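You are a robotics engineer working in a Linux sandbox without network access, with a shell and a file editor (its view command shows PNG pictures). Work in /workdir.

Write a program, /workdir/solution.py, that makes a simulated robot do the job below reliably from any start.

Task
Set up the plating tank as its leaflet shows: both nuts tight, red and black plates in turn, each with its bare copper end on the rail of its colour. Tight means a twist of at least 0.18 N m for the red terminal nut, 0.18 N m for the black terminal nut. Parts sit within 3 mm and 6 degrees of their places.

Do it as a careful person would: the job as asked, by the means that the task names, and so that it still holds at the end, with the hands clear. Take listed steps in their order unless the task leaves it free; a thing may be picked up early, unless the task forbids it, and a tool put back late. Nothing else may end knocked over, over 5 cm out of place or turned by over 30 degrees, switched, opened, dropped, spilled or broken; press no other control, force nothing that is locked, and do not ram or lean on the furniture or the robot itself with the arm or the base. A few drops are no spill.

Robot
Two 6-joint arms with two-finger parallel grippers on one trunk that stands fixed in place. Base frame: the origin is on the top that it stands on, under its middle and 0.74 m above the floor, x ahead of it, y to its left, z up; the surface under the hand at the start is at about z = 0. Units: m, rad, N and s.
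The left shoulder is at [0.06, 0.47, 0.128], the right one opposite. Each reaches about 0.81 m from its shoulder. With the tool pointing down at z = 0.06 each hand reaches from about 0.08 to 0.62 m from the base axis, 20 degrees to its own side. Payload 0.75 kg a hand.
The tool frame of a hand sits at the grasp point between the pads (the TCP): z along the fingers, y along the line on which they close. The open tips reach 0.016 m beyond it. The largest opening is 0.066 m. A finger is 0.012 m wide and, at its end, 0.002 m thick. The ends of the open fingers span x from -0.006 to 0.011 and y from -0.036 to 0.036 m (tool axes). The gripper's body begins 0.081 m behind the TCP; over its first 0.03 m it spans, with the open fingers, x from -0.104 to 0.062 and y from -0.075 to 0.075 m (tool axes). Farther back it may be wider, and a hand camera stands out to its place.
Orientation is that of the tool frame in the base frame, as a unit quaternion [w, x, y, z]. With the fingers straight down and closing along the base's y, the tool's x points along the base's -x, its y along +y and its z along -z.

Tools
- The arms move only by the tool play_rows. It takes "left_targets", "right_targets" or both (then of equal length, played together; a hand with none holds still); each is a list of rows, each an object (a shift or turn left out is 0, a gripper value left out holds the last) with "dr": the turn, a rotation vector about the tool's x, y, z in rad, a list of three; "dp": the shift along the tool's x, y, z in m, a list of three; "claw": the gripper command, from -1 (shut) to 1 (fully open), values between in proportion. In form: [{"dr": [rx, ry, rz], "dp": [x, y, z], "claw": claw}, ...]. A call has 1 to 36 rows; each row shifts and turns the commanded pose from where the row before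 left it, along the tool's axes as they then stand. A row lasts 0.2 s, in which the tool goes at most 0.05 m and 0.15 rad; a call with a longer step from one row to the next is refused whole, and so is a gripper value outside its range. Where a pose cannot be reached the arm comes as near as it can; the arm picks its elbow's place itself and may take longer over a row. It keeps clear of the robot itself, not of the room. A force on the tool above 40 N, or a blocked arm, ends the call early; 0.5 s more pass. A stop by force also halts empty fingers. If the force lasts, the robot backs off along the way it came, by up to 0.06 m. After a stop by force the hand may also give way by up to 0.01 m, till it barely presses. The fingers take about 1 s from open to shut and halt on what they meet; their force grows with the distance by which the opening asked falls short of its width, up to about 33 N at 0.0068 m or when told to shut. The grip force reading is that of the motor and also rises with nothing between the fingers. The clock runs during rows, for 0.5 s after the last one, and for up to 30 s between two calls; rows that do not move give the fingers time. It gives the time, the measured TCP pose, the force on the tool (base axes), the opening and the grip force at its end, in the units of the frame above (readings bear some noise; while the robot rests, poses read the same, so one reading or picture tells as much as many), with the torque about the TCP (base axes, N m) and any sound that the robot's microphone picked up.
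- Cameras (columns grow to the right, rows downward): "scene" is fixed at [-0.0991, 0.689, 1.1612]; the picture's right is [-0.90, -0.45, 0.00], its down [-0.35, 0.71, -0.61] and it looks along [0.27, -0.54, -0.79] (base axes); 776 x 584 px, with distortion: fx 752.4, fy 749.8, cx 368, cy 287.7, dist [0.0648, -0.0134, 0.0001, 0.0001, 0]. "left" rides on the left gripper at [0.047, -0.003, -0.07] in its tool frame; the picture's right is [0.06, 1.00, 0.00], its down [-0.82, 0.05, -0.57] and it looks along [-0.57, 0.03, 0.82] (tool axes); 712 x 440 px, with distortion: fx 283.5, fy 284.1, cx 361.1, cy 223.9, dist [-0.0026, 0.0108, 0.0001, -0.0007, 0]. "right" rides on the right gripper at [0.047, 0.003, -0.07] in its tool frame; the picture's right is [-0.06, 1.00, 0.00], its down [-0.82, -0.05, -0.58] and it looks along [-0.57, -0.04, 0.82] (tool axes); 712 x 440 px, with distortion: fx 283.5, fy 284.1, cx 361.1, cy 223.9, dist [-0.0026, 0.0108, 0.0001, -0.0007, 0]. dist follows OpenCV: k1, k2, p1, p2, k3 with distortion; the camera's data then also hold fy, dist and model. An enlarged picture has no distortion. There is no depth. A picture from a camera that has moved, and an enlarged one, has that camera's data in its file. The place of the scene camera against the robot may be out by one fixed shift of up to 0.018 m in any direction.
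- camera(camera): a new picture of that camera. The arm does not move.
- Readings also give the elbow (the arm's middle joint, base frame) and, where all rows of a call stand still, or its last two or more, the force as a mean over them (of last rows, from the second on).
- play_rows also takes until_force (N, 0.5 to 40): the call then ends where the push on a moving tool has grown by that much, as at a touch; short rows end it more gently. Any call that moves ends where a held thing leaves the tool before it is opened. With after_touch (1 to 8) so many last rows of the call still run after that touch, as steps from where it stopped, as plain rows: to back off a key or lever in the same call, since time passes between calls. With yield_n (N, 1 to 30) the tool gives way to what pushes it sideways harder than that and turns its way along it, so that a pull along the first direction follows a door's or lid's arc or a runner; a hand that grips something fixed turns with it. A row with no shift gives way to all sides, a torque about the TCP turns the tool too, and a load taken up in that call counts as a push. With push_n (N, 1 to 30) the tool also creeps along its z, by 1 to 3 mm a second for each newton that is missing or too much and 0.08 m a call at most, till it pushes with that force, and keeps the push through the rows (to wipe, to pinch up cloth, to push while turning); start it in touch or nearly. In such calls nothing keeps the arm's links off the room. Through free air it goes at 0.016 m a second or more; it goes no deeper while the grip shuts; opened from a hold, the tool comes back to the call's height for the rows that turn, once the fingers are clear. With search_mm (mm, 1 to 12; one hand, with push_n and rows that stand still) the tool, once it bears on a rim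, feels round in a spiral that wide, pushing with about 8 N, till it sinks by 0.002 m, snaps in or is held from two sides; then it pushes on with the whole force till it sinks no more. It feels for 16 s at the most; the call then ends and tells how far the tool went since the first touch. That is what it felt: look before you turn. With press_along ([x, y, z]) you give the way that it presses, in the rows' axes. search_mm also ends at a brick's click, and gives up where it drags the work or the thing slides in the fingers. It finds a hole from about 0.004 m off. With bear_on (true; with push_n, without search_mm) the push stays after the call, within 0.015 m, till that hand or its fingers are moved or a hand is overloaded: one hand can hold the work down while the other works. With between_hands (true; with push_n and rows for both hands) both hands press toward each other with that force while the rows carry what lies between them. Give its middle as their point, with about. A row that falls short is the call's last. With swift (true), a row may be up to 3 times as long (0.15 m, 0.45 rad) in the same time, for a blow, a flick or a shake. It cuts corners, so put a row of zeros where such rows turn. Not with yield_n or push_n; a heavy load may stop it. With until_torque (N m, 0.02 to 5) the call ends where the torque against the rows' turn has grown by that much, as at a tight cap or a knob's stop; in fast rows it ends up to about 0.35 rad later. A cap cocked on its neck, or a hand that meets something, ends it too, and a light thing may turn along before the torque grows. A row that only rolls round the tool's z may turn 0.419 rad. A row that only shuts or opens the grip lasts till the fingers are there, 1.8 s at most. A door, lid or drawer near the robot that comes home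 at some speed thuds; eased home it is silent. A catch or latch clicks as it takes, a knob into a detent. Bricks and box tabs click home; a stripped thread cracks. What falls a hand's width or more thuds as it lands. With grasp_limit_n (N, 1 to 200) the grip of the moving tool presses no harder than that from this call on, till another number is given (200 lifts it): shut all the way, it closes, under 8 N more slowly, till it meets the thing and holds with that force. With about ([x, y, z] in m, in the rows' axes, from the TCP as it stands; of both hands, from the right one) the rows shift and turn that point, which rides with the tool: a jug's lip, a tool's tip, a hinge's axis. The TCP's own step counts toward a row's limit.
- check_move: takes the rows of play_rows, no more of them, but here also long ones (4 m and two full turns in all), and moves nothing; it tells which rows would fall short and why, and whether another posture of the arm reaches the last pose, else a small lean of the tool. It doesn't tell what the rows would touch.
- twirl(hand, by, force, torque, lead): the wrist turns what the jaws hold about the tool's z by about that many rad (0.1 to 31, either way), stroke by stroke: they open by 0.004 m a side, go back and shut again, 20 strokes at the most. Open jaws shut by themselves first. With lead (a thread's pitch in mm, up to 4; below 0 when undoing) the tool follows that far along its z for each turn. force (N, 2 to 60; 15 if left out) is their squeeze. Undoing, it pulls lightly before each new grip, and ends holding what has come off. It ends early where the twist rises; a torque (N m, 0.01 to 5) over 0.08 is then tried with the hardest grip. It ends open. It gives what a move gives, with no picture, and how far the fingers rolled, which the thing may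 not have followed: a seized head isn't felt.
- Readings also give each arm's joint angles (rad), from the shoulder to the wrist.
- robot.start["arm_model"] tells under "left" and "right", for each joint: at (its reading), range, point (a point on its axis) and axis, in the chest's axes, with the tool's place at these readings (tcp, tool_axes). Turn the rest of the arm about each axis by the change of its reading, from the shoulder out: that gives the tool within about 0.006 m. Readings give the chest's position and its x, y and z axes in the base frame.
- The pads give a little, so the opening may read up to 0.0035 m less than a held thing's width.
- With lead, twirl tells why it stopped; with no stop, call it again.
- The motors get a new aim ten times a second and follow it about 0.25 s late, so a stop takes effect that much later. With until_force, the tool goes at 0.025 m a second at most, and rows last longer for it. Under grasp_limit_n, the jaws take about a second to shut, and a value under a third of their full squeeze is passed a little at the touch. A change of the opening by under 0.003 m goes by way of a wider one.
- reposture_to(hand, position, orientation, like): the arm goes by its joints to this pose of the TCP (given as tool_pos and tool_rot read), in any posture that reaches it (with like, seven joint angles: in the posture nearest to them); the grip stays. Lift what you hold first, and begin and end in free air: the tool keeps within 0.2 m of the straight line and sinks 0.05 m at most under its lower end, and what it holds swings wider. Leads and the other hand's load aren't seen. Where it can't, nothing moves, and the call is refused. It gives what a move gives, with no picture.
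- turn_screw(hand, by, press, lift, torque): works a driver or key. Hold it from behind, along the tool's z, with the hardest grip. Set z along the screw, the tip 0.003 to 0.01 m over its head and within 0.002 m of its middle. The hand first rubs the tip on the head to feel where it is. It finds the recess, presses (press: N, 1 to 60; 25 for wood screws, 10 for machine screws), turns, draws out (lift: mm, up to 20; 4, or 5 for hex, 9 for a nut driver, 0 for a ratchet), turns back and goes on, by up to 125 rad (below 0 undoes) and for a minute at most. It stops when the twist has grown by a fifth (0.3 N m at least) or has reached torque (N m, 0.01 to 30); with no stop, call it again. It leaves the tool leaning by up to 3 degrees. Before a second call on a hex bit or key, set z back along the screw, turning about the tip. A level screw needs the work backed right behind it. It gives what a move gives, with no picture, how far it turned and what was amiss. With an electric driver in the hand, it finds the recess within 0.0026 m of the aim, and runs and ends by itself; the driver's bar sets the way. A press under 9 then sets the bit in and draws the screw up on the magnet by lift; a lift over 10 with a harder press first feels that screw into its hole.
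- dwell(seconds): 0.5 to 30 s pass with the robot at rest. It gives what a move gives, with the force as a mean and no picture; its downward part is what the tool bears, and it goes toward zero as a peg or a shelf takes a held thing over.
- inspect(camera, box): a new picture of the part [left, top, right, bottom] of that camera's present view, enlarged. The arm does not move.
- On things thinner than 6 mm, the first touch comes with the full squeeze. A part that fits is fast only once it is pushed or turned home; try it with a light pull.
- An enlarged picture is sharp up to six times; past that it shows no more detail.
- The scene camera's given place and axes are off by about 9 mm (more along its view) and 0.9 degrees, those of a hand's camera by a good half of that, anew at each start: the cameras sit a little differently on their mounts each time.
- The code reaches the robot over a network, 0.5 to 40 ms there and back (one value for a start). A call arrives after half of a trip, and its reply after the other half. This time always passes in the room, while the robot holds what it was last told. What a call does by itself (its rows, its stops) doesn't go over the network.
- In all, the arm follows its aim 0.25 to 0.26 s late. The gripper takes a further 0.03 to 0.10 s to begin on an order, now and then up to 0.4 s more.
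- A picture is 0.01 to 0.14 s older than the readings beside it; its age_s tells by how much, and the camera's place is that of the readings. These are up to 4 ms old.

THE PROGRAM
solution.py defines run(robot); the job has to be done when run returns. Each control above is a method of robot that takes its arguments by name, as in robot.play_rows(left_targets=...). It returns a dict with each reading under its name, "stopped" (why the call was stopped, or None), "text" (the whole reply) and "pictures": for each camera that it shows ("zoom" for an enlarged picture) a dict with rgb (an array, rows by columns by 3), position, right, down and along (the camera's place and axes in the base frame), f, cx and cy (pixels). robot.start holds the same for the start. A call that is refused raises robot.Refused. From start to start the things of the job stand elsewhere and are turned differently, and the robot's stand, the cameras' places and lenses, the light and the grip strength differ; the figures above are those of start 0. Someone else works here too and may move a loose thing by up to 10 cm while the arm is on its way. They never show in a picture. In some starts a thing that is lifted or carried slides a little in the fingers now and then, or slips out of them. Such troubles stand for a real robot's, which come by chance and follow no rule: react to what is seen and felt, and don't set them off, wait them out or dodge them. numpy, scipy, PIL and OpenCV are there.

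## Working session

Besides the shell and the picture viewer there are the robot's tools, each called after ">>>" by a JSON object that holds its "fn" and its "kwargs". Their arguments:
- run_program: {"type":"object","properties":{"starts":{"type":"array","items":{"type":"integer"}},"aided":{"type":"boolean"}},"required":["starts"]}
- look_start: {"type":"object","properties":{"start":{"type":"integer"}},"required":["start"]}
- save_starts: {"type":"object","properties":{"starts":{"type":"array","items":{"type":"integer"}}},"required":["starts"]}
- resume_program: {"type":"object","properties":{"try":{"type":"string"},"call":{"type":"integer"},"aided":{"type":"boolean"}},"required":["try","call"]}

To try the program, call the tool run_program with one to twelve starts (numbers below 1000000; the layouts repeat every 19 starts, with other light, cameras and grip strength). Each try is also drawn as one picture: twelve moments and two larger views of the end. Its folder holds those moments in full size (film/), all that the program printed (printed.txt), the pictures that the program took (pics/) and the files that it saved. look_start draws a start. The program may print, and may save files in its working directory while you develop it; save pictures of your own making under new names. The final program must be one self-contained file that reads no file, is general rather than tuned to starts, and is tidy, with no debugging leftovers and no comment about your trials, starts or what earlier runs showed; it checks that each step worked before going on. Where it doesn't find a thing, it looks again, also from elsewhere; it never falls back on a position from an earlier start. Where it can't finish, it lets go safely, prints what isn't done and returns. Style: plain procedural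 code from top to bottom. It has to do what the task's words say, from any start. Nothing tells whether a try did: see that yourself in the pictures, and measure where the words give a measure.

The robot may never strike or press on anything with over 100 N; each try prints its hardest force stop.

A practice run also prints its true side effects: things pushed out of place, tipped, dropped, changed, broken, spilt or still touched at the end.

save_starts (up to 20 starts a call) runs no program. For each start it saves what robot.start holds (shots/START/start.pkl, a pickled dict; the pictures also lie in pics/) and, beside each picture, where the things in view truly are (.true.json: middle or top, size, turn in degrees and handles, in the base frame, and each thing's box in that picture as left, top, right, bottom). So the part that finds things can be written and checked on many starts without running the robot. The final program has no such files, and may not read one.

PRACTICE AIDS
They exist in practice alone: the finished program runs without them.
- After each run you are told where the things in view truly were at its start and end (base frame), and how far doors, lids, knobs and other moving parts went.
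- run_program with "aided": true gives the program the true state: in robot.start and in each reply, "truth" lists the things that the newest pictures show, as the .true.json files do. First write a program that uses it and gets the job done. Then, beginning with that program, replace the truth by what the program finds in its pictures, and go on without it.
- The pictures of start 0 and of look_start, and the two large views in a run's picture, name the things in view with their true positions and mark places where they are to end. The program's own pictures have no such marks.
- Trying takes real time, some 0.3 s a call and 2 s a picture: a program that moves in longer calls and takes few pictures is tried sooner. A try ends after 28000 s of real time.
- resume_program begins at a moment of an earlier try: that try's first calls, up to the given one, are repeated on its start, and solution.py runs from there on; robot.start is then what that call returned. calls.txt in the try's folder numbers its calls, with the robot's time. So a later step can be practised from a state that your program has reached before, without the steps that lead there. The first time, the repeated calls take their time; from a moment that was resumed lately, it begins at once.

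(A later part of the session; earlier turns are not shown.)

>>> {"fn": "resume_program", "kwargs": {"try": "017_start5", "call": 234}}

```text
start 5: the program ran to its end; ended at 1980 s after 1443 calls; force stops 0; side effects: none; picture: runs/021_start5/film.png
truly, at the start (base frame, m): plating tank middle [0.19, 0.135, 0.054], turned 168.0 degrees; air sparger middle [0.315, 0.421, 0.069], turned 6.0 degrees; red bus rail middle [0.274, 0.581, 0.012], turned -142.0 degrees; black bus rail middle [0.343, 0.494, 0.023], turned 6.0 degrees; anode plate middle [0.337, -0.017, 0.062], turned -101.0 degrees; cathode plate middle [0.311, -0.142, 0.062], turned -101.0 degrees; anode plate middle [0.33, -0.048, 0.062], turned -101.0 degrees; cathode plate middle [0.305, -0.174, 0.062], turned -101.0 degrees; anode plate middle [0.324, -0.08, 0.062], turned -101.0 degrees; cathode plate middle [0.299, -0.205, 0.062], turned -101.0 degrees; anode plate middle [0.318, -0.111, 0.062], turned -101.0 degrees; immersion heater middle [0.398, 0.357, 0.053], turned -84.0 degrees; stem thermometer middle [0.343, 0.351, 0.053], turned -84.0 degrees; reference probe middle [0.293, 0.346, 0.053], turned -84.0 degrees; red terminal nut middle [0.407, 0.104, 0.009], turned 164.0 degrees; black terminal nut middle [0.409, 0.192, 0.009], turned 142.0 degrees
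truly, at the end (base frame, m): plating tank middle [0.175, 0.154, 0.054], turned 166.0 degrees; air sparger middle [0.177, 0.152, 0.077], turned 166.0 degrees; red bus rail middle [0.163, 0.106, 0.103], turned 166.0 degrees; black bus rail middle [0.188, 0.202, 0.103], turned -14.0 degrees; anode plate middle [0.105, 0.17, 0.081], turned 166.0 degrees; cathode plate middle [0.128, 0.164, 0.081], turned -15.0 degrees; anode plate middle [0.245, 0.137, 0.081], turned 165.0 degrees; cathode plate middle [0.223, 0.144, 0.081], turned -14.0 degrees; anode plate middle [0.152, 0.161, 0.081], turned 165.0 degrees; cathode plate middle [0.175, 0.156, 0.081], turned -15.0 degrees; anode plate middle [0.199, 0.15, 0.081], turned 166.0 degrees; immersion heater middle [0.278, 0.127, 0.081], turned 103.0 degrees; stem thermometer middle [0.094, 0.201, 0.066], turned 105.0 degrees; reference probe middle [0.067, 0.163, 0.081], turned -158.0 degrees; red terminal nut middle [0.062, 0.132, 0.109], turned -135.0 degrees; black terminal nut middle [0.086, 0.228, 0.109], turned 152.0 degrees
Trying again: the black nut is off its stud.
Trying again: the left arm was stopped (stopped in row 15 (left hand): the held thing left the tool; the commanded pose is now the measured one).
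Trying again: the black nut has slipped out of the fingers.
Trying again: the red plate 1 does not go in.
Trying again: the thermometer has slid in the fingers.
Trying again: the thermometer is 22 mm and 8 degrees off its place.
Trying again: the fingers were held up over the thermometer.
```

```bash
cd /workdir; ls; wc -l src/*.py z_*.py; cat mk.sh
```

```text
__pycache__
ba.py
dev.py
e1.py
e2.py
e3.py
e4.py
e5.py
e6.py
ed.py
exp_base.py
exp_kin.py
fin.py
kin0.py
kin_test.py
mk.sh
mod0.py
mont.py
off.py
pics
plot.py
pm.py
runs
shots
solution.py
src
src_ctx3
start0
survey
sv.py
t1.py
t10.py
t11.py
t12.py
t13.py
t14.py
t15.py
t16.py
t17.py
t18.py
t19.py
t2.py
t20.py
t21.py
t22.py
t23.py
t24.py
t25.py
t3.py
t4.py
t5.py
t6.py
t7.py
t8.py
t9.py
v
vis0.py
z_dev.py
z_e10.py
z_e11.py
z_e7.py
z_e8.py
z_e9.py
z_res.py
   91 src/a_head.py
  156 src/b_shapes.py
   57 src/c_kin.py
  245 src/d_vision.py
  184 src/e_find.py
  104 src/g_setup.py
  219 src/h_move.py
   54 src/i_look.py
  147 src/j_plan.py
  189 src/k_steps.py
   89 src/l_nuts.py
   64 src/m_job.py
   35 z_dev.py
   27 z_e10.py
   12 z_e11.py
   15 z_e7.py
   12 z_e8.py
   15 z_e9.py
    7 z_res.py
 1722 total
#!/bin/bash
cd /workdir; cat src/[a-y]_*.py z_dev.py "$@" > solution.py; python -m py_compile solution.py
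```

```bash
cd /workdir; cat src/a_head.py src/g_setup.py src/h_move.py
```

```text
"""Sets up the plating tank as its leaflet shows.

The parts are found with the two hand cameras by fitting solid models to the edges in the pictures. One Kalman
filter holds the parts' poses together with the errors of the arms and the camera mounts, so every look also
calibrates the robot. Each part is then picked, looked at in the fingers, lowered into its place and checked.
"""
from types import SimpleNamespace as Record

import cv2
import numpy as np
from numpy.linalg import inv, norm
from scipy.optimize import linear_sum_assignment
from scipy.spatial import ConvexHull
from scipy.spatial.transform import Rotation

MM = 0.001
DEG = np.pi / 180
UP = np.array([0.0, 0.0, 1.0])

world = Record()


class Trouble(Exception):
    """A step did not go as planned."""


# ---------------------------------------------------------------- geometry

def pose(position=(0, 0, 0), rotation=np.eye(3)):
    matrix = np.eye(4)
    matrix[:3, :3] = rotation
    matrix[:3, 3] = position
    return matrix


def rot_x(angle):
    c, s = np.cos(angle), np.sin(angle)
    return np.array([[1, 0, 0], [0, c, -s], [0, s, c]])


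def rot_y(angle):
    c, s = np.cos(angle), np.sin(angle)
    return np.array([[c, 0, s], [0, 1, 0], [-s, 0, c]])


def rot_z(angle):
    c, s = np.cos(angle), np.sin(angle)
    return np.array([[c, -s, 0], [s, c, 0], [0, 0, 1]])


def skew(v):
    return np.array([[0, -v[2], v[1]], [v[2], 0, -v[0]], [-v[1], v[0], 0]])


def twist(x):
    """The pose of a shift x[:3] and a rotation vector x[3:]."""
    return pose(x[:3], cv2.Rodrigues(np.array(x[3:], float))[0])


def between(a, b):
    """The shift and rotation vector that lead from pose a to pose b, in a's axes."""
    step = inv(a) @ b
    r = step[:3, :3]
    axis = np.array([r[2, 1] - r[1, 2], r[0, 2] - r[2, 0], r[1, 0] - r[0, 1]]) / 2
    angle = np.arctan2(norm(axis), (np.trace(r) - 1) / 2)
    return np.r_[step[:3, 3], axis / np.sinc(angle / np.pi) if angle < 3 else cv2.Rodrigues(r)[0][:, 0]]


def adjoint(matrix):
    """Carries a small shift and turn from a pose's own axes into its parent's."""
    r = matrix[:3, :3]
    return np.block([[r, skew(matrix[:3, 3]) @ r], [np.zeros((3, 3)), r]])


def apply(matrix, points):
    return np.asarray(points) @ matrix[:3, :3].T + matrix[:3, 3]


def raised(matrix, height):
    return pose(UP * height) @ matrix


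def tilt_of(matrix):
    return np.arccos(np.clip(matrix[2, 2], -1, 1))


def spread(shift_mm, turn_deg):
    """The covariance of a pose from its standard deviations."""
    return np.diag(np.r_[np.ones(3) * shift_mm * MM, np.ones(3) * turn_deg * DEG] ** 2)


# ---------------------------------------------------------------- the things and the robot

RIM = 95.5 * MM


def make_rest(height, yaws, rotation=np.eye(3), height_doubt=0.5, tilt_doubt=0.5, odds=1.0):
    """A way to lie: the origin's height (mm), the yaws to try, and how sure height (mm) and tilt (degrees) are."""
    return Record(height=height * MM, yaws=yaws, rotation=rotation, height_doubt=height_doubt, tilt_doubt=tilt_doubt,
                  odds=odds)


def make_grasps(pinch, depth, floor, width, gap, yaws, cost=0.0, leans=range(-48, 49, 8), pad=2.5):
    """Ways to pinch a point of a thing (mm), so far from the fingertips and with these no lower than the floor."""
    grasps = []
    for lean in leans:
        point = np.array(pinch, float)
        point[2] = max(point[2], floor + depth * np.cos(lean * DEG) + 8.5 * abs(np.sin(lean * DEG)))
        for yaw in yaws:
            rotation = pointing(yaw * DEG, lean * DEG)
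            grasps.append(Record(tool=pose((point - rotation @ [pad, 0, 15.9 - depth]) * MM, rotation), pinch=point * MM,
                                 width=width * MM, opening=(width + 2 * gap) * MM, lean=lean, yaw=yaw,
                                 cost=cost + min((lean / 25) ** 2, 4)))
    return grasps


# For each kind (mm): how far it must be lifted to come free, how far over its place it begins to enter, how much of its
# outline a picture must show, how finely it is sought; and the share of the outline that must fit, and its like yaws.
KINDS = {
    'tank': (0, 0, 200, 6, 0.55, [0]),
    'leaflet': (0, 0, 150, 10, 0.35, [0]),
    'sparger': (45, 77, 200, 4, 0.45, [0]),
    'rail': (30, 12.5, 150, 4, 0.55, [0, 180]),
    'nut': (25, 2, 35, 3, 0.75, range(0, 360, 15)),
    'plate': (90, 70, 90, 3.5, 0.4, [0]),
    'probe': (55, 60, 35, 2, 0.55, range(0, 360, 15)),
}


def add_thing(name, kind, shape, rests, grasps=(), place=(0, 0, 0), yaw=0):
    """Lists a thing with its place (mm, degrees) in the tank's frame."""
    first, (lift, entry, least_seen, grain, least_quality, like_yaws) = 2 * ARM_STATES + 6 * len(world.things), KINDS[kind]
    thing = Record(name=name, kind=kind, shape=shape, rests=rests, grasps=grasps, lift=lift * MM, entry=entry * MM,
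                   least_seen=least_seen * MM, grain=grain * MM, least_quality=least_quality,
                   turns=[pose(rotation=rot_z(like * DEG)) for like in like_yaws], round=len(like_yaws) > 2,
                   place=pose(np.array(place) * MM, rot_z(yaw * DEG)), slot=slice(first, first + 6),
                   pose=None, hand=None, seated=False, done=False, failures=0)
    world.things.append(thing)
    return thing


def make_things():
    """Lists the things in the order in which they are sought."""
    world.things, fine, coarse = [], range(0, 360, 4), range(0, 360, 15)
    world.tank = add_thing('tank', 'tank', tank_shape(), [make_rest(95.5, fine, height_doubt=0.3, tilt_doubt=0.1)])
    grasps = make_grasps((0, 0, 19), 8, 9, 7.9, 3.5, (0, 180)) + make_grasps((0, 0, 19), 8, 9.5, 31.6, 4, (90, 270), 0.5)
    for colour, yaw, xs in (('red', 90, (-72, -24, 24, 72)), ('black', -90, (-48, 0, 48))):
        shape, rests = plate_shape(colour), [make_rest(83, fine, height_doubt=1, tilt_doubt=1.5)]
        for k, x in enumerate(xs):
            add_thing(f'{colour} plate {k + 1}', 'plate', shape, rests, grasps, (x, 0, 5), yaw)
    add_thing('sparger', 'sparger', sparger_shape(), [make_rest(8, fine, height_doubt=4, tilt_doubt=2)],
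              [grasp for yaw in coarse for grasp in make_grasps((-88, 0, 109), 10, 98, 14, 5, [yaw], 3 * np.cos(yaw * DEG) ** 2)],
              (0, 0, -79.5))
    grasps = [grasp for x in (12, -12, 36, -36) for grasp in make_grasps((x, 0, 9), 6, 2.5, 13.6, 4, (0, 180), (x / 30) ** 2)]
    grasps += make_grasps((0, 0, 9), 3, 6, 38.8, 2.3, (90, 270), 3, range(-16, 17, 8))
    for colour, y in (('red', 50), ('black', -50)):
        rests = [make_rest(8, np.arange(0, 360, 2.4), height_doubt=8, tilt_doubt=5)]
        add_thing(f'{colour} rail', 'rail', rail_shape(colour), rests, grasps, (0, y, 0))
    for name, colour, cap, stem, x, y in (('heater', 'orange', 9.9, 7, -107, 0), ('probe', 'green', 7.9, 5, 107, 18),
                                          ('thermometer', 'yellow', 7.4, 3, 107, -18)):
        add_thing(name, 'probe', probe_shape(colour, cap, stem), [make_rest(8, [0], height_doubt=1, tilt_doubt=2)],
                  make_grasps((0, 0, 79), 8, 65, 2 * cap, 4, coarse), (x, y, -60))
    world.leaflet = add_thing('leaflet', 'leaflet', leaflet_shape(), [make_rest(3, range(-30, 31, 3), rot_y(30 * DEG), 2, 1)])
    rests = [make_rest(3, [0], height_doubt=5, tilt_doubt=5), make_rest(6, range(0, 360, 30), rot_y(47 * DEG), 4, 6, 0.9),
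             make_rest(15, range(0, 360, 30), rot_y(90 * DEG), 4, 5, 0.9)]
    world.nut_grasps = (make_grasps((0, 0, 14), 4, 10, 25.6, 4, coarse, leans=[0], pad=0)
                        + make_grasps((0, 0, 14), 4, 9, 25.6, 4, coarse, 14, leans=[-15, 15]))
    grasps = world.nut_grasps + make_grasps((0, 0, 11.4), 5, 2, 25.6, 4, coarse, 0.2, np.r_[-176:0:8, 8:177:8])
    for colour, y in (('red', 50), ('black', -50)):
        add_thing(f'{colour} nut', 'nut', nut_shape(colour), rests, grasps, (104, y, 11)).idle = []


def make_arm(name, side, start):
    arm = Record(name=name, side=side, shoulder=np.array([0.06, 0.47 * side, 0.128]), first=ARM_STATES * (side < 0),
                 offset=np.zeros(6), base=np.eye(4), bias=np.zeros(6), held=None, synced=False)
    arm.q = np.delete(start['arm_model'][name]['at'], 2)
    arm.aim, arm.opening = arm.q.copy(), start[name + '_gripper_width']
    picture = start['pictures'][name]
    axes = np.array([picture['right'], picture['down'], picture['along']]).T
    arm.eye = inv(chain(arm, arm.q)[0]) @ pose(picture['position'], cv2.Rodrigues(cv2.Rodrigues(axes)[0])[0])
    arm.home = np.array([0, -0.3, 1.4, 0, 1.75, 0])
    return arm


def set_up(robot):
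    world.robot, world.random, world.hands, world.bare, world.slots = robot, np.random.default_rng(0), {}, None, []
    world.arms = [make_arm('left', 1, robot.start), make_arm('right', -1, robot.start)]
    make_things()
    trunk = make_shape([('grey', lathe(0, 0, [(58, 0), (58, 70)])), ('grey', lathe(0, 0, [(30, 70), (30, 600)], 10))], step=10)
    foot = make_shape([('grey', lathe(0, 0, [(100, 0), (100, 15), (60, 50), (60, 130)], 24))], step=10)
    world.stands = [('trunk', trunk, np.eye(4))] + [('foot', foot, pose(arm.shoulder * [1, 1, 0])) for arm in world.arms]
    doubt = np.r_[0.025, 0.02, 0.025, 0.045, 0.04, 0.04, [2 * MM] * 3, [0.25 * DEG] * 3, [4.5 * MM] * 3, [0.4 * DEG] * 3]
    world.covariance = np.diag(np.r_[doubt, doubt, np.zeros(6 * len(world.things))] ** 2)


# ---------------------------------------------------------------- moving

CRUISE = 0.15
WIDE_OPEN = 66 * MM
BODY = [('blind', box(-104, 62, -75, 75, -111, -81)), ('blind', box(30, 65, -22, 22, -95, -58)),
        ('blind', box(-60, 60, -60, 60, -230, -111))]


def take_in(reply):
    """Notes the joint readings, refined by the tool's position, the openings and the torques about the vertical."""
    for arm in world.arms:
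        q = np.delete(reply[arm.name + '_joint angles'], 2)
        tool, motion = chain(arm, q)
        shifts = motion[:3] + np.cross(motion[3:].T, tool[:3, 3]).T
        arm.q = q + np.linalg.pinv(shifts) @ (reply[arm.name + '_tool_pos'] - tool[:3, 3])
        arm.opening, arm.twist = reply[arm.name + '_gripper_width'], reply[arm.name + '_torque'][2]


def aim_for(arm, q, heading=0):
    """The aim that brings the soft joints to readings q: ahead of their sag, and of their friction where they move."""
    reach = abs(0.306 * np.sin(q[1] + 0.196) + FOREARM * np.sin(q[1] + q[2]))
    sag, friction = np.array([0, 50 * reach - 5, 11, 0, 0, 0]), np.array([5.3, 27 * reach, 8.5, 1.3, 2.5, 4])
    return q + arm.bias + (friction * heading - sag) / 1000


def lose_aim(arm):
    arm.aim, arm.synced = aim_for(arm, arm.q), False


def sync(arm):
    """Sets the arm's aim outright: rows only shift it, and a stop leaves it unknown."""
    tool = chain(arm, arm.q)[0]
    turn = Rotation.from_matrix(tool[:3, :3]).as_quat()
    arm.aim, arm.bias, arm.synced = arm.q, np.zeros(6), True
    take_in(world.robot.reposture_to(hand=arm.name, position=tool[:3, 3].tolist(), orientation=np.roll(turn, 1).tolist(),
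                                     like=np.insert(arm.q, 2, 0).tolist()))


def play(arm, rows):
    for first in range(0, len(rows), 36):
        reply = world.robot.play_rows(**{arm.name + '_targets': rows[first:first + 36]})
        take_in(reply)
        if reply['stopped']:
            lose_aim(arm)
            raise Trouble(f'the {arm.name} arm was stopped ({reply["stopped"]})')


def rows_to(arm, aim):
    """The rows that take the arm's aim to these joint angles; a mere roll may go faster."""
    turn = 0.14 if (aim != arm.aim)[:5].any() else 0.36
    for count in range(1 + int(abs(aim - arm.aim).max() / turn), 200):
        tools = [chain(arm, q)[0] for q in np.linspace(arm.aim, aim, count + 1)]
        steps = [between(a, b).round(9) for a, b in zip(tools, tools[1:])]
        if all(norm(step[:3]) < 0.04 and norm(step[3:]) < turn for step in steps):
            break
    arm.aim = aim
    return [{'dp': step[:3].tolist(), 'dr': step[3:].tolist()} for step in steps]


def follow(arm, path, gain=0.6, start=None):
    """Leads the joint readings along a path, and learns a share of what they miss its end by."""
    rows, wanted, heading = [], arm.q if start is None else start, np.zeros(6)
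    for q in path:
        moves = abs(q - wanted) > [0.0008, 0.0015, 0.0015, 0.0015, 0.0015, 0.0015]
        heading, wanted = np.where(moves, np.sign(q - wanted), heading), np.where(moves, q, wanted)
        rows += rows_to(arm, aim_for(arm, wanted, heading))
    play(arm, rows + [{}] * (len(rows) > 2 or start is not None))
    DEBUG('follow', arm.name, (arm.q - wanted) * 1000, heading, arm.bias * 1000)
    if abs(arm.q - wanted).max() > 0.1:
        lose_aim(arm)
        raise Trouble(f'the {arm.name} arm did not get where it was sent')
    arm.bias = arm.bias + gain * (wanted - arm.q)


def joints_for(arm, tool):
    q = joints(arm, tool)
    if q is None:
        raise Trouble(f'a pose is out of the {arm.name} arm\'s reach')
    return q


def astray(arm, tool):
    """How far the fingertips, or the corners of what they hold, are beside where this tool pose would put them."""
    points = apply(arm.held.pose, arm.held.shape.corners) if arm.held else np.array(box(-0.02, 0.02, -0.02, 0.02, 0, 0.016))
    return norm((apply(tool_pose(arm), points) - apply(tool, points)) * [1, 1, 0.3], axis=1).max()


def settle(arm, tool, within=0.7 * MM):
    """Brings the tool to a nearby pose, by as many small corrections as the soft joints need."""
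    goal = joints_for(arm, tool)
    for attempt in range(7):
        if astray(arm, tool) < within * (1 + attempt / 8):
            break
        follow(arm, np.linspace(arm.q, goal, 2 + int(astray(arm, tool) / 0.01))[1:])
    DEBUG('settle', attempt, astray(arm, tool) * 1000)


def column(arm, tool, height, start=None):
    """The joint readings from a tool pose straight up by a height, or as far as the arm reaches."""
    path = [joints_for(arm, tool) if start is None else start]
    path += [joints(arm, raised(tool, h), -0.04) for h in np.linspace(0, height, 2 + int(height / 0.01))[1:]]
    return path[:[q is None for q in path + [None]].index(True)]


def rise(arm, height):
    follow(arm, column(arm, tool_pose(arm), height, arm.q))


def descend(arm, tool, height, within):
    """Goes over a tool pose and then straight down to a height over it."""
    drop = tool_pose(arm)[2, 3] - tool[2, 3] - height
    if drop > 3 * MM:
        follow(arm, column(arm, raised(tool, height), drop)[::-1])
    settle(arm, raised(tool, height), within)


def lower(arm, tool, height):
    """Comes straight down to a pose from a height over it, pushing a few newtons at most; tells the height left."""
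    free_bias = arm.bias
    for step in [*np.linspace(height, 0, 2 + int(height / 0.004))[1:], 0, 0]:
        follow(arm, [joints_for(arm, raised(tool, step))], gain=0.5)
        arm.bias = np.clip(arm.bias, free_bias - 0.008, free_bias + 0.008)
        left = tool_pose(arm)[2, 3] - tool[2, 3]
        DEBUG('lower', step * 1000, (tool_pose(arm)[:3, 3] - raised(tool, step)[:3, 3]) * 1000)
        if left - step > 6 * MM or (step == 0 and left < 1 * MM):
            break
    if left > 1 * MM:
        arm.bias = free_bias
    play(arm, rows_to(arm, aim_for(arm, arm.q)))
    return left


def grip(arm, opening):
    play(arm, [{'claw': float(np.clip((opening + 0.5 * MM) / (33 * MM) - 1, -1, 1)) if opening else -1.0}, {}])


def hand_solids(opening):
    key = round(opening / MM)
    if key not in world.hands:
        world.hands[key] = make_shape(finger_solids(key, (-6, 11)) + BODY, step=50).solids
    return world.hands[key]


def obstacles(but=None):
    """Points on the edges of all known things and stands."""
    placed = [(thing.shape, world_pose(thing)) for thing in known_things() if thing.hand is None and thing is not but]
    placed += [(shape, there) for kind, shape, there in world.stands]
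    leaflet = [apply(there, [(0, y, z) for y in np.arange(-0.2, 0.21, 0.02) for z in np.arange(0.02, 0.3, 0.02)])
               for shape, there in placed if shape is world.leaflet.shape]
    return np.vstack([apply(there, shape.points) for shape, there in placed] + leaflet)


def gaps(solids, placed, points):
    """For each solid: about how far the nearest of the points is, up to 30 mm."""
    local, found = apply(inv(placed), points[norm(points - placed[:3, 3], axis=1) < 0.28]), []
    for solid in solids:
        near = local[((local > solid.corners.min(0) - 0.03) & (local < solid.corners.max(0) + 0.03)).all(1)]
        found.append((near @ solid.planes[:, :3].T + solid.planes[:, 3]).max(1).min(initial=0.03))
    return np.array(found)


def lowest(arm, tool):
    """The lowest corner of the hand and its load at a tool pose."""
    corners = apply(tool, np.vstack([solid.corners for solid in hand_solids(arm.opening)]
                                    + ([apply(arm.held.pose, arm.held.shape.corners)] if arm.held else [])))
    return corners[corners[:, 2].argmin()]


def headroom(arm, tool):
    return max(CRUISE - lowest(arm, tool)[2], 0)


def lifted(arm, q):
    """The joints with the arm swung up at the shoulder till the hand and its load pass over everything."""
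    q = q.copy()
    for _ in range(3):
        low = lowest(arm, tool_pose(arm, q))
        q[1] -= max(CRUISE - low[2], 0) / max(norm((low - arm.shoulder)[:2]), 0.2)
    return q


def route(arm, start, goal):
    return [lifted(arm, q) for q in np.linspace(start, goal, 2 + int(abs(goal - start).max() / 0.06))]


def room_along(arm, path):
    points = obstacles()
    points = points[points[:, 2] > CRUISE - 0.015]
    tools = [tool_pose(arm, q) for q in path]
    room = [gaps(hand_solids(arm.opening), tool, points).min() for tool in tools]
    return min(room + [gaps(arm.held.shape.solids, tool @ arm.held.pose, points).min() for tool in tools if arm.held])


def leave(arm):
    if not arm.synced:
        follow(arm, [lifted(arm, arm.q)])
        sync(arm)


def park(arm):
    if abs(arm.q - arm.home).max() > 0.1:
        leave(arm)
        follow(arm, route(arm, arm.q, arm.home))


def travel(arm, goal):
    """Goes up, over and down to these joint readings, with the other arm out of the way."""
    park(world.arms[arm.side > 0])
    leave(arm)
    path = route(arm, arm.q, goal)
    if room_along(arm, path) < 0.012:
        detours = [route(arm, arm.q, via) + route(arm, via, goal) for via in
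                   (np.r_[(arm.q[0] + goal[0]) / 2, arm.home[1:5], roll] for roll in (arm.q[5], goal[5]))]
        path = max([path] + detours, key=lambda candidate: room_along(arm, candidate))
    for k in range(6):
        world.covariance[arm.first + k, arm.first + k] += 0.001 ** 2 * norm(goal - arm.q)
    follow(arm, path + [goal])
```

```bash
cd /workdir; cat src/i_look.py src/j_plan.py src/k_steps.py
```

```text
# ---------------------------------------------------------------- looking about

# Where the left camera goes to see the table: x, y, z, yaw and lean (degrees). The right one mirrors it.
SURVEY = [(0.28, 0.03, 0.42, -90, 22), (0.29, 0.2, 0.43, -90, 17), (0.31, 0.37, 0.44, -90, 17), (0.33, 0.53, 0.44, 90, 17)]
AHEAD = 0.2, 0.2, 0.42, -20, 48


def view_from(arm, x, y, z, yaw, lean, crop=NEAR_BOX):
    rotation = pointing(yaw * arm.side * DEG, lean * DEG)
    travel(arm, joints_for(arm, pose([x, y * arm.side, z] - rotation @ arm.eye[:3, 3], rotation)))
    return take_view(arm, crop)


def view_of(arm, point, distance, crop=NEAR_BOX):
    """A picture of a point from a distance, from one of the sides that the arm reaches easily."""
    choices = []
    for yaw in range(0, 360, 20):
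        for lean in (10, 20, 30, 40):
            rotation = pointing(yaw * DEG, lean * DEG)
            sight = rotation @ rot_y(-14 * DEG)[:, 2]
            q = joints(arm, pose(point - distance * sight - rotation @ arm.eye[:3, 3], rotation), 0.1)
            if q is not None and q[2] > 0.6:
                choices.append((abs(lean - 15) / 15 + abs(q - arm.q).max() / 3 + world.random.random(), q))
    for cost, q in sorted(choices, key=lambda choice: choice[0]):
        if room_along(arm, [lifted(arm, q)]) > 0.02:
            travel(arm, lifted(arm, q))
            return take_view(arm, crop)
    raise Trouble(f'the {arm.name} camera cannot be brought over a place')


def survey():
    """Looks the whole table over, drops the places that no longer hold and searches for what is missing."""
    views, shake = [], world.random.uniform(-1, 1, 5) * [0.02, 0.04, 0.01, 30, 6] * (world.bare is not None)
    for arm in world.arms:
        grip(arm, WIDE_OPEN)
        views += [view_from(arm, *(spot + shake)) for spot in SURVEY]
        if world.bare is None:
            calibrate_eye(views[-len(SURVEY):])
        if world.leaflet.pose is None and arm.side > 0:
            views.append(view_from(arm, *AHEAD, WIDE_BOX))
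    for thing in known_things():
        if not thing.seated and thing is not world.leaflet:
            loosen(thing, spread(1, 0.5))
            if not sum(track(view, thing, tries=2) for view in views):
                thing.pose = None
    if world.tank.pose is None and not detect(views, world.tank, world.tank.rests):
        raise Trouble('the tank is not to be seen')
    for arm in world.arms[::-1]:
        views.append(view_of(arm, world.tank.pose[:3, 3], 0.33))
        track(views[-1], world.tank, tries=4)
    find_things(views)
    map_table(views)


# ---------------------------------------------------------------- planning

def strain(arm, tool, height):
    """The cost of a tool pose, and of the same a height over it, for an arm's reach."""
    low = joints(arm, tool, 0.08) if tool[2, 2] < -0.5 and abs(tool[2, 1]) < 0.25 else None
    high = None if low is None else joints(arm, raised(tool, height), 0.08)
    bend = 0 if high is None else min(low[2], high[2])
    return np.inf if bend < 0.5 else (max(0.85 - bend, 0, low[2] - 2.1) / 0.3) ** 2 + 20 * tool[2, 1] ** 2


def crowding(tool, opening, points):
    """The cost of how near the hand comes to the table and to these points."""
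    solids = hand_solids(opening)
    room = gaps(solids, tool, points) / MM
    height = np.array([(solid.corners @ tool[2, :3]).min() + tool[2, 3] for solid in solids]) / MM
    tips = min(room[[0, 2]].min(), 12 if height[[0, 2]].min() > -3 else -3)
    others = np.delete(np.minimum(room, height - 6), [0, 2]).min() - 3
    return sum((max(12 - gap, 0) / 6) ** 2 + 8 * max(1.5 - gap, 0) for gap in (tips, others))


def around(points, there):
    return points[norm(points - there[:3, 3], axis=1) < 0.35]


def holds(thing, there, height, grasps):
    """The cheapest first: (cost, arm, grasp) for having a thing in hand at a pose and up to a height over it."""
    points, found = around(obstacles(thing), there), {}
    for arm in world.arms:
        for index, grasp in enumerate(grasps):
            tool = there @ grasp.tool
            cost = grasp.cost + strain(arm, tool, height) + thing.failures * world.random.random()
            key = arm.name, grasp.lean if thing.round else index
            limit = found[key][0] if key in found else 50
            if cost < limit:
                cost += crowding(tool, grasp.opening, points)
            if cost < limit:
                found[key] = cost, arm, grasp
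    return sorted(found.values(), key=lambda hold: hold[0])


def best_move(thing, choices, goal, height, points, limit=80, slacks=((0, 0),)):
    """Of these holds, the cheapest with which the arm also has the thing at the goal; None if there is none.

    The slacks, each (degrees, mm), say how far tipped and how far over the goal the thing may be let go.
    """
    points, best = around(points, goal), None
    for cost, arm, grasp in choices:
        for tilt, drop in slacks:
            tipped = pose(grasp.pinch) @ twist([0, 0, drop * MM, *grasp.tool[:3, 1] * tilt * DEG]) @ pose(-grasp.pinch)
            for turn in thing.turns:
                total, tool = cost + abs(tilt) / 8 + drop / 3, goal @ turn @ tipped @ grasp.tool
                if total < limit:
                    total += strain(arm, tool, height - drop * MM)
                if total < limit:
                    total += crowding(tool, grasp.opening, points)
                if total < limit:
                    limit, best = total, Record(cost=total, arm=arm, grasp=grasp, turn=turn @ tipped, drop=drop * MM, spot=None)
    return best


def final_grasps(thing):
    """The grasps fit for the last move: a nut is held along its axis, the sparger with its ring in the camera's view."""
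    if thing.kind == 'nut':
        return world.nut_grasps
    return [grasp for grasp in thing.grasps if thing.kind != 'sparger' or abs(np.cos(grasp.yaw * DEG)) < 0.6]


def direct_move(thing, choices, place):
    slacks = [(0, drop) for drop in ((0, 8, 16, 24) if thing.kind == 'probe' else (0,))]
    return best_move(thing, choices, world.tank.pose @ place, thing.entry + 12 * MM, obstacles(thing), slacks=slacks)


def free_spots(thing, rest, points):
    """Poses in a rest on the bare table, or in the rack's empty slots, each with the room around it."""
    if thing.kind == 'plate' and tilt_of(pose(rotation=rest.rotation)) == 0:
        return [(1, slot @ pose(rotation=rot_z(yaw))) for slot in world.slots for yaw in (0, np.pi)
                if all(norm(world_pose(other)[:3, 3] - slot[:3, 3]) > 0.015 for other in known_things())]
    bare, edges = world.bare.copy(), thing.shape.points @ rest.rotation.T
    taken = np.rint((points[points[:, 2] < CRUISE] - CELLS[0, 0])[:, :2] / CELL).astype(int)
    bare[tuple(np.clip(taken, 0, np.array(bare.shape) - 1).T)] = False
    room = cv2.distanceTransform(np.pad(bare[1:-1, 1:-1], 1).astype('u1'), cv2.DIST_L2, 3) * CELL
    footprint = np.unique((edges * [1, 1, 0] / CELL / 2).round(), axis=0) * CELL * 2
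    middles, spots = CELLS[::3, ::3][room[::3, ::3] > 0] - UP * edges[:, 2].min(), []
    for yaw in np.arange(0, 360, 15 if len(rest.yaws) > 1 else 360) * DEG:
        cells = np.rint((middles[:, None] + footprint @ rot_z(yaw).T - CELLS[0, 0])[..., :2] / CELL).astype(int)
        cells = np.clip(cells, 0, np.array(bare.shape) - 1)
        least = room[cells[..., 0], cells[..., 1]].min(1)
        spots += [(gap, pose(middle, rot_z(yaw) @ rest.rotation)) for gap, middle in zip(least, middles) if gap > 12 * MM]
    return spots


def relay_move(thing, rest, first, last, limit):
    """The cheapest move with one of the first holds to a spot where one of the last can take the thing anew; or None."""
    points, ranked, best = obstacles(thing), [], None
    arms = [[arm for arm in world.arms if any(hold[1] is arm for hold in choices)] for choices in (first, last)]
    for gap, spot in free_spots(thing, rest, points):
        middle = apply(spot, thing.grasps[0].pinch)[:2]
        far = sum((max(min(norm(middle - arm.shoulder[:2]) for arm in able) - 0.47, 0) / 0.04) ** 2 for able in arms)
        cost = (max(0.03 - gap, 0) / 0.01) ** 2 + (max(0.18 - norm(middle), 0) / 0.04) ** 2
        ranked.append((far + cost + 4 * world.random.random(), cost, spot))
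    slacks = [(tilt, 0) for tilt in ((0, -16, 16) if thing.kind == 'nut' and rest is thing.rests[0] else (0,))]
    for rank, cost, spot in sorted(ranked, key=lambda entry: entry[0])[:100]:
        move = best_move(thing, first, spot, thing.lift, points, limit - cost - last[0][0] - 1, slacks)
        onward = move and best_move(thing, last, spot, thing.lift, points, limit - cost - move.cost - 1)
        if onward:
            best, limit = move, move.cost + onward.cost + cost
            best.cost, best.spot, best.onward = limit, spot, onward
    return best


def plan(thing):
    """The next move of a thing: to its place or, where no arm and grasp serve both ends, to a spot on the way."""
    def choices(grasps):
        if thing.hand:
            fit = any((grasp.lean, grasp.yaw) == (thing.hand.grasp.lean, thing.hand.grasp.yaw) for grasp in grasps)
            return [(0, thing.hand, thing.hand.grasp)] if fit or grasps is thing.grasps else []
        return holds(thing, world_pose(thing), thing.lift, grasps)

    move = direct_move(thing, choices(final_grasps(thing)), thing.place)
    if move is None or move.cost > 12:
        first = choices(thing.grasps)
        last = holds(thing, world.tank.pose @ thing.place, thing.entry + 12 * MM, final_grasps(thing))
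        if first and last and thing.kind != 'probe':
            move = relay_move(thing, thing.rests[0], first, last, move.cost - 6 if move else 80) or move
        if first and last and tilt_of(world_pose(thing)) > 30 * DEG:
            righting = sorted(((grasp.cost + 8, arm, grasp) for arm in world.arms for grasp in thing.grasps
                               if abs(grasp.lean) <= 48 and not (thing.round and grasp.yaw)), key=lambda hold: hold[0])
            for rest in thing.rests[1:]:
                move = relay_move(thing, rest, first, righting, move.cost - 6 if move else 80) or move
    if move is None:
        raise Trouble(f'no arm can bring the {thing.name} to its place')
    return move


def share_places(plates):
    """Gives like plates their places so that as many as possible are within the reach of one arm."""
    places = [plate.place for plate in plates]
    costs = np.full((len(plates), len(plates)), 100.0)
    for row, plate in enumerate(plates):
        choices = [] if plate.pose is None else holds(plate, world_pose(plate), plate.lift, plate.grasps)
        for col, place in enumerate(places):
            move = direct_move(plate, choices, place)
            costs[row, col] = move.cost if move else 100
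    for row, col in zip(*linear_sum_assignment(costs ** 2)):
        plates[row].place = places[col]


# ---------------------------------------------------------------- picking and putting

def pinch_frame(grasp):
    return pose(grasp.pinch, grasp.tool[:3, :3])


def play_in_pads(thing, grasp, shift_mm, turn_deg, squared=0.1):
    """The covariance of a held thing that may slide and swivel between the pads, and hardly move across them."""
    frame, spin = adjoint(pinch_frame(grasp)), 1 if thing.kind == 'sparger' else squared
    return frame @ spread(shift_mm * np.array([1, squared, 1]), turn_deg * np.array([squared, 1, spin])) @ frame.T


def take_hold(thing, arm, grasp):
    """Notes a thing as held: the pads have centred and squared it."""
    meant = inv(grasp.tool) @ pinch_frame(grasp)
    off = between(meant, inv(tool_pose(arm)) @ thing.pose @ pinch_frame(grasp)) * [1, 0, 1, 0, 1, thing.kind == 'sparger']
    set_pose(thing, meant @ twist(off) @ inv(pinch_frame(grasp)), play_in_pads(thing, grasp, 1.5, 2, 0.3), hand=arm)
    arm.held, arm.grasp = thing, grasp


def sight(view, thing, doubts, least_quality):
    """Updates a thing from a picture, with the least of these added doubts that lets it fit well; tells if it did."""
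    covariance, best = world.covariance, None
    for level, doubt in enumerate(doubts):
        world.covariance = covariance.copy()
        loosen(thing, doubt)
        fit = measure(view, thing, tries=3 * level)
        DEBUG("sight", thing.name, level, fit.quality, fit.seen, fit.surprise, (getattr(fit, 'delta', np.zeros(6))*1000).round(1), (np.sqrt(np.diag(fit.covariance))*1000).round())
        if best is None or (merit(fit) > 1.2 * merit(best) and (fit.seen > 1.12 * best.seen or not merit(best))):
            best, loosened = fit, world.covariance
        if (best.quality > 0.8 and merit(best)) or fit.shown < thing.least_seen / 3:
            break
    found = best.quality > least_quality and best.seen > thing.least_seen / 3 and merit(best) > 0
    world.covariance = loosened if found else covariance
    if found:
        absorb(best, best.jacobian, best.covariance)
    return found or (thing is world.tank and best.shown < thing.least_seen)


def sight_still(view, thing, touched=False):
    """Updates a thing that should be lying still; it is lost if the picture does not show it near its place."""
    scale = np.array([1, 1, 1 if touched else 0.25])
    turning = {'nut': 4, 'tank': 0.5}.get(thing.kind, 1) * scale[[2, 2, 0]]
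    doubts = [upright_doubt(thing.pose, shift * scale, turn * turning) for shift, turn in ((0.2, 0.15), (2, 1), (5, 3))]
    if not sight(view, thing, doubts, 0.75 * thing.least_quality):
        thing.pose = None
        raise Trouble(f'the {thing.name} is not where it was')


def sight_held(view, arm):
    """Updates the held thing, which may have slid in the fingers or out of them."""
    thing, grasp = arm.held, arm.grasp
    if arm.opening < 2 * MM:
        arm.held = thing.pose = thing.hand = None
        raise Trouble(f'the {thing.name} has slipped out of the fingers')
    doubts = [play_in_pads(thing, grasp, *doubt) for doubt in ((0.4, 0.6, 0.2), (2, 4, 0.4), (5, 12, 0.3))]
    if not sight(view, thing, doubts, 0.35):
        raise Trouble(f'the {thing.name} does not show in the fingers as it should')
    slid = between(pinch_frame(grasp), grasp.tool @ thing.pose @ pinch_frame(grasp))
    DEBUG('slid', slid * 1000)
    if norm(slid[:3]) > 5 * MM or norm(slid[3:5]) > 8 * DEG:
        arm.grasp = Record(**{**vars(grasp), 'tool': inv(thing.pose)})
        raise Trouble(f'the {thing.name} has slid in the fingers')


def over_top(thing, there, tool):
    """How far over a tool pose the fingertips are clear of a thing's top."""
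    return apply(there, thing.shape.corners)[:, 2].max() - apply(tool, box(-0.006, 0.011, 0, 0, 0.016, 0.016))[:, 2].min() + 0.005


def pinch(thing, arm, grasp):
    """Brings the open fingers round a thing, looking at it on the way down, and shuts them on it."""
    grip(arm, grasp.opening)
    tool = world_pose(thing) @ grasp.tool
    clear = over_top(thing, world_pose(thing), tool)
    travel(arm, column(arm, tool, max(headroom(arm, tool), clear + 0.06))[-1])
    sight_still(take_view(arm), thing)
    for height in (clear + 0.03, clear):
        descend(arm, world_pose(thing) @ grasp.tool, height, 1.5 * MM)
        sight_still(take_view(arm), thing)
    settle(arm, raised(world_pose(thing) @ grasp.tool, clear), 1 * MM)
    if lower(arm, world_pose(thing) @ grasp.tool, clear) > 3 * MM:
        raise Trouble(f'the fingers were held up over the {thing.name}')
    shut(thing, arm, grasp)


def shut(thing, arm, grasp):
    grip(arm, 0)
    DEBUG('gripped', thing.name, arm.opening * 1000, grasp.width * 1000, between(world_pose(thing) @ grasp.tool, tool_pose(arm)) * 1000, DEV.last[arm.name + '_finger_force'])
    if not -3.5 * MM < arm.opening - grasp.width < 1.5 * MM:
        raise Trouble(f'the fingers did not close on the {thing.name}')


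def pick(thing, arm, grasp):
    pinch(thing, arm, grasp)
    thing.pose = thing.origin = world_pose(thing)
    if thing.kind == 'plate' and not thing.seated and tilt_of(thing.origin) < 10 * DEG:
        world.slots.append(thing.origin)
    take_hold(thing, arm, grasp)
    rise(arm, thing.lift)
    rise(arm, headroom(arm, tool_pose(arm)))
    sight_held(take_view(arm), arm)


def target_of(thing, move):
    return (world.tank.pose @ thing.place if move.spot is None else move.spot) @ move.turn


def tool_for(thing, move):
    return pose(move.nudge) @ target_of(thing, move) @ inv(thing.pose)


def check_aim(thing, move):
    """Looks at the held thing and at what it is to go into."""
    view = take_view(move.arm)
    sight_held(view, move.arm)
    if move.spot is None:
        sight_still(view, world.tank)
        for other in known_things():
            if other.seated and other.kind == 'rail':
                track(view, other)


def line_up(thing, move, height):
    """Brings the held thing to a height over its target, till a picture shows it in line."""
    for attempt in range(4):
        descend(move.arm, tool_for(thing, move), height, 0.6 * MM)
        check_aim(thing, move)
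        DEBUG('line_up', thing.name, height * 1000, astray(move.arm, raised(tool_for(thing, move), height)) * 1000)
        if astray(move.arm, raised(tool_for(thing, move), height)) < 0.9 * MM:
            return


def bring(thing, move, carry):
    """Carries the held thing to its target and lowers it till it stands; tells how far over the target that is."""
    arm, past = move.arm, 4 * MM if move.spot is None else 8 * MM
    entry = thing.entry - move.drop if move.spot is None or thing.kind == 'plate' else 4 * MM
    if carry:
        tool = tool_for(thing, move)
        travel(arm, column(arm, tool, max(headroom(arm, tool), entry + 0.04))[-1])
        check_aim(thing, move)
        if headroom(arm, tool) > entry + 0.06 or thing.kind == 'nut':
            descend(arm, tool_for(thing, move), entry + 0.025, 2 * MM)
            check_aim(thing, move)
    height = entry + 6 * MM
    line_up(thing, move, height)
    if thing.kind == 'plate':
        left = lower(arm, raised(tool_for(thing, move), 0.014), height - 0.014)
        if left > 3 * MM:
            return left + 0.014
        height = 0.014
        line_up(thing, move, height)
    if move.drop:
        past = 0
    return lower(arm, raised(tool_for(thing, move), -past), height + past) - past


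def put(thing, move):
    """Lowers the held thing into its target; where it jams, it is lifted and tried again a little to one side."""
    for attempt in range(5):
        move.nudge = rot_z(2.2 * attempt) @ [1.2 * MM * (attempt > 1), 0, 0]
        left = bring(thing, move, carry=attempt == 0)
        DEBUG('left', thing.name, left * 1000, between(target_of(thing, move), world_pose(thing)) * 1000)
        if left < (2.5 * MM if move.spot is None else 6 * MM):
            return
        rise(move.arm, max(thing.entry + 12 * MM - left, 8 * MM))
    raise Trouble(f'the {thing.name} does not go in')


def note_put(thing, move):
    """Notes the held thing as standing where it has been put."""
    there, move.arm.held = raised(world_pose(thing), -move.drop), None
    if move.spot is None:
        set_pose(thing, inv(world.tank.pose) @ there, spread(1, 1.5), seated=True)
    else:
        set_pose(thing, move.spot @ move.turn if thing.kind != 'nut' else move.spot, spread(3, 4))


def let_go(thing, arm, grasp):
    """Opens the fingers, takes them up and looks at where the thing has come to rest."""
    grip(arm, grasp.opening)
    rise(arm, max(over_top(thing, world_pose(thing), tool_pose(arm)), 0) + 0.03)
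    view = take_view(arm)
    rise(arm, headroom(arm, tool_pose(arm)))
    if thing.seated:
        sight_still(view, world.tank)
    sight_still(view, thing, touched=True)
```

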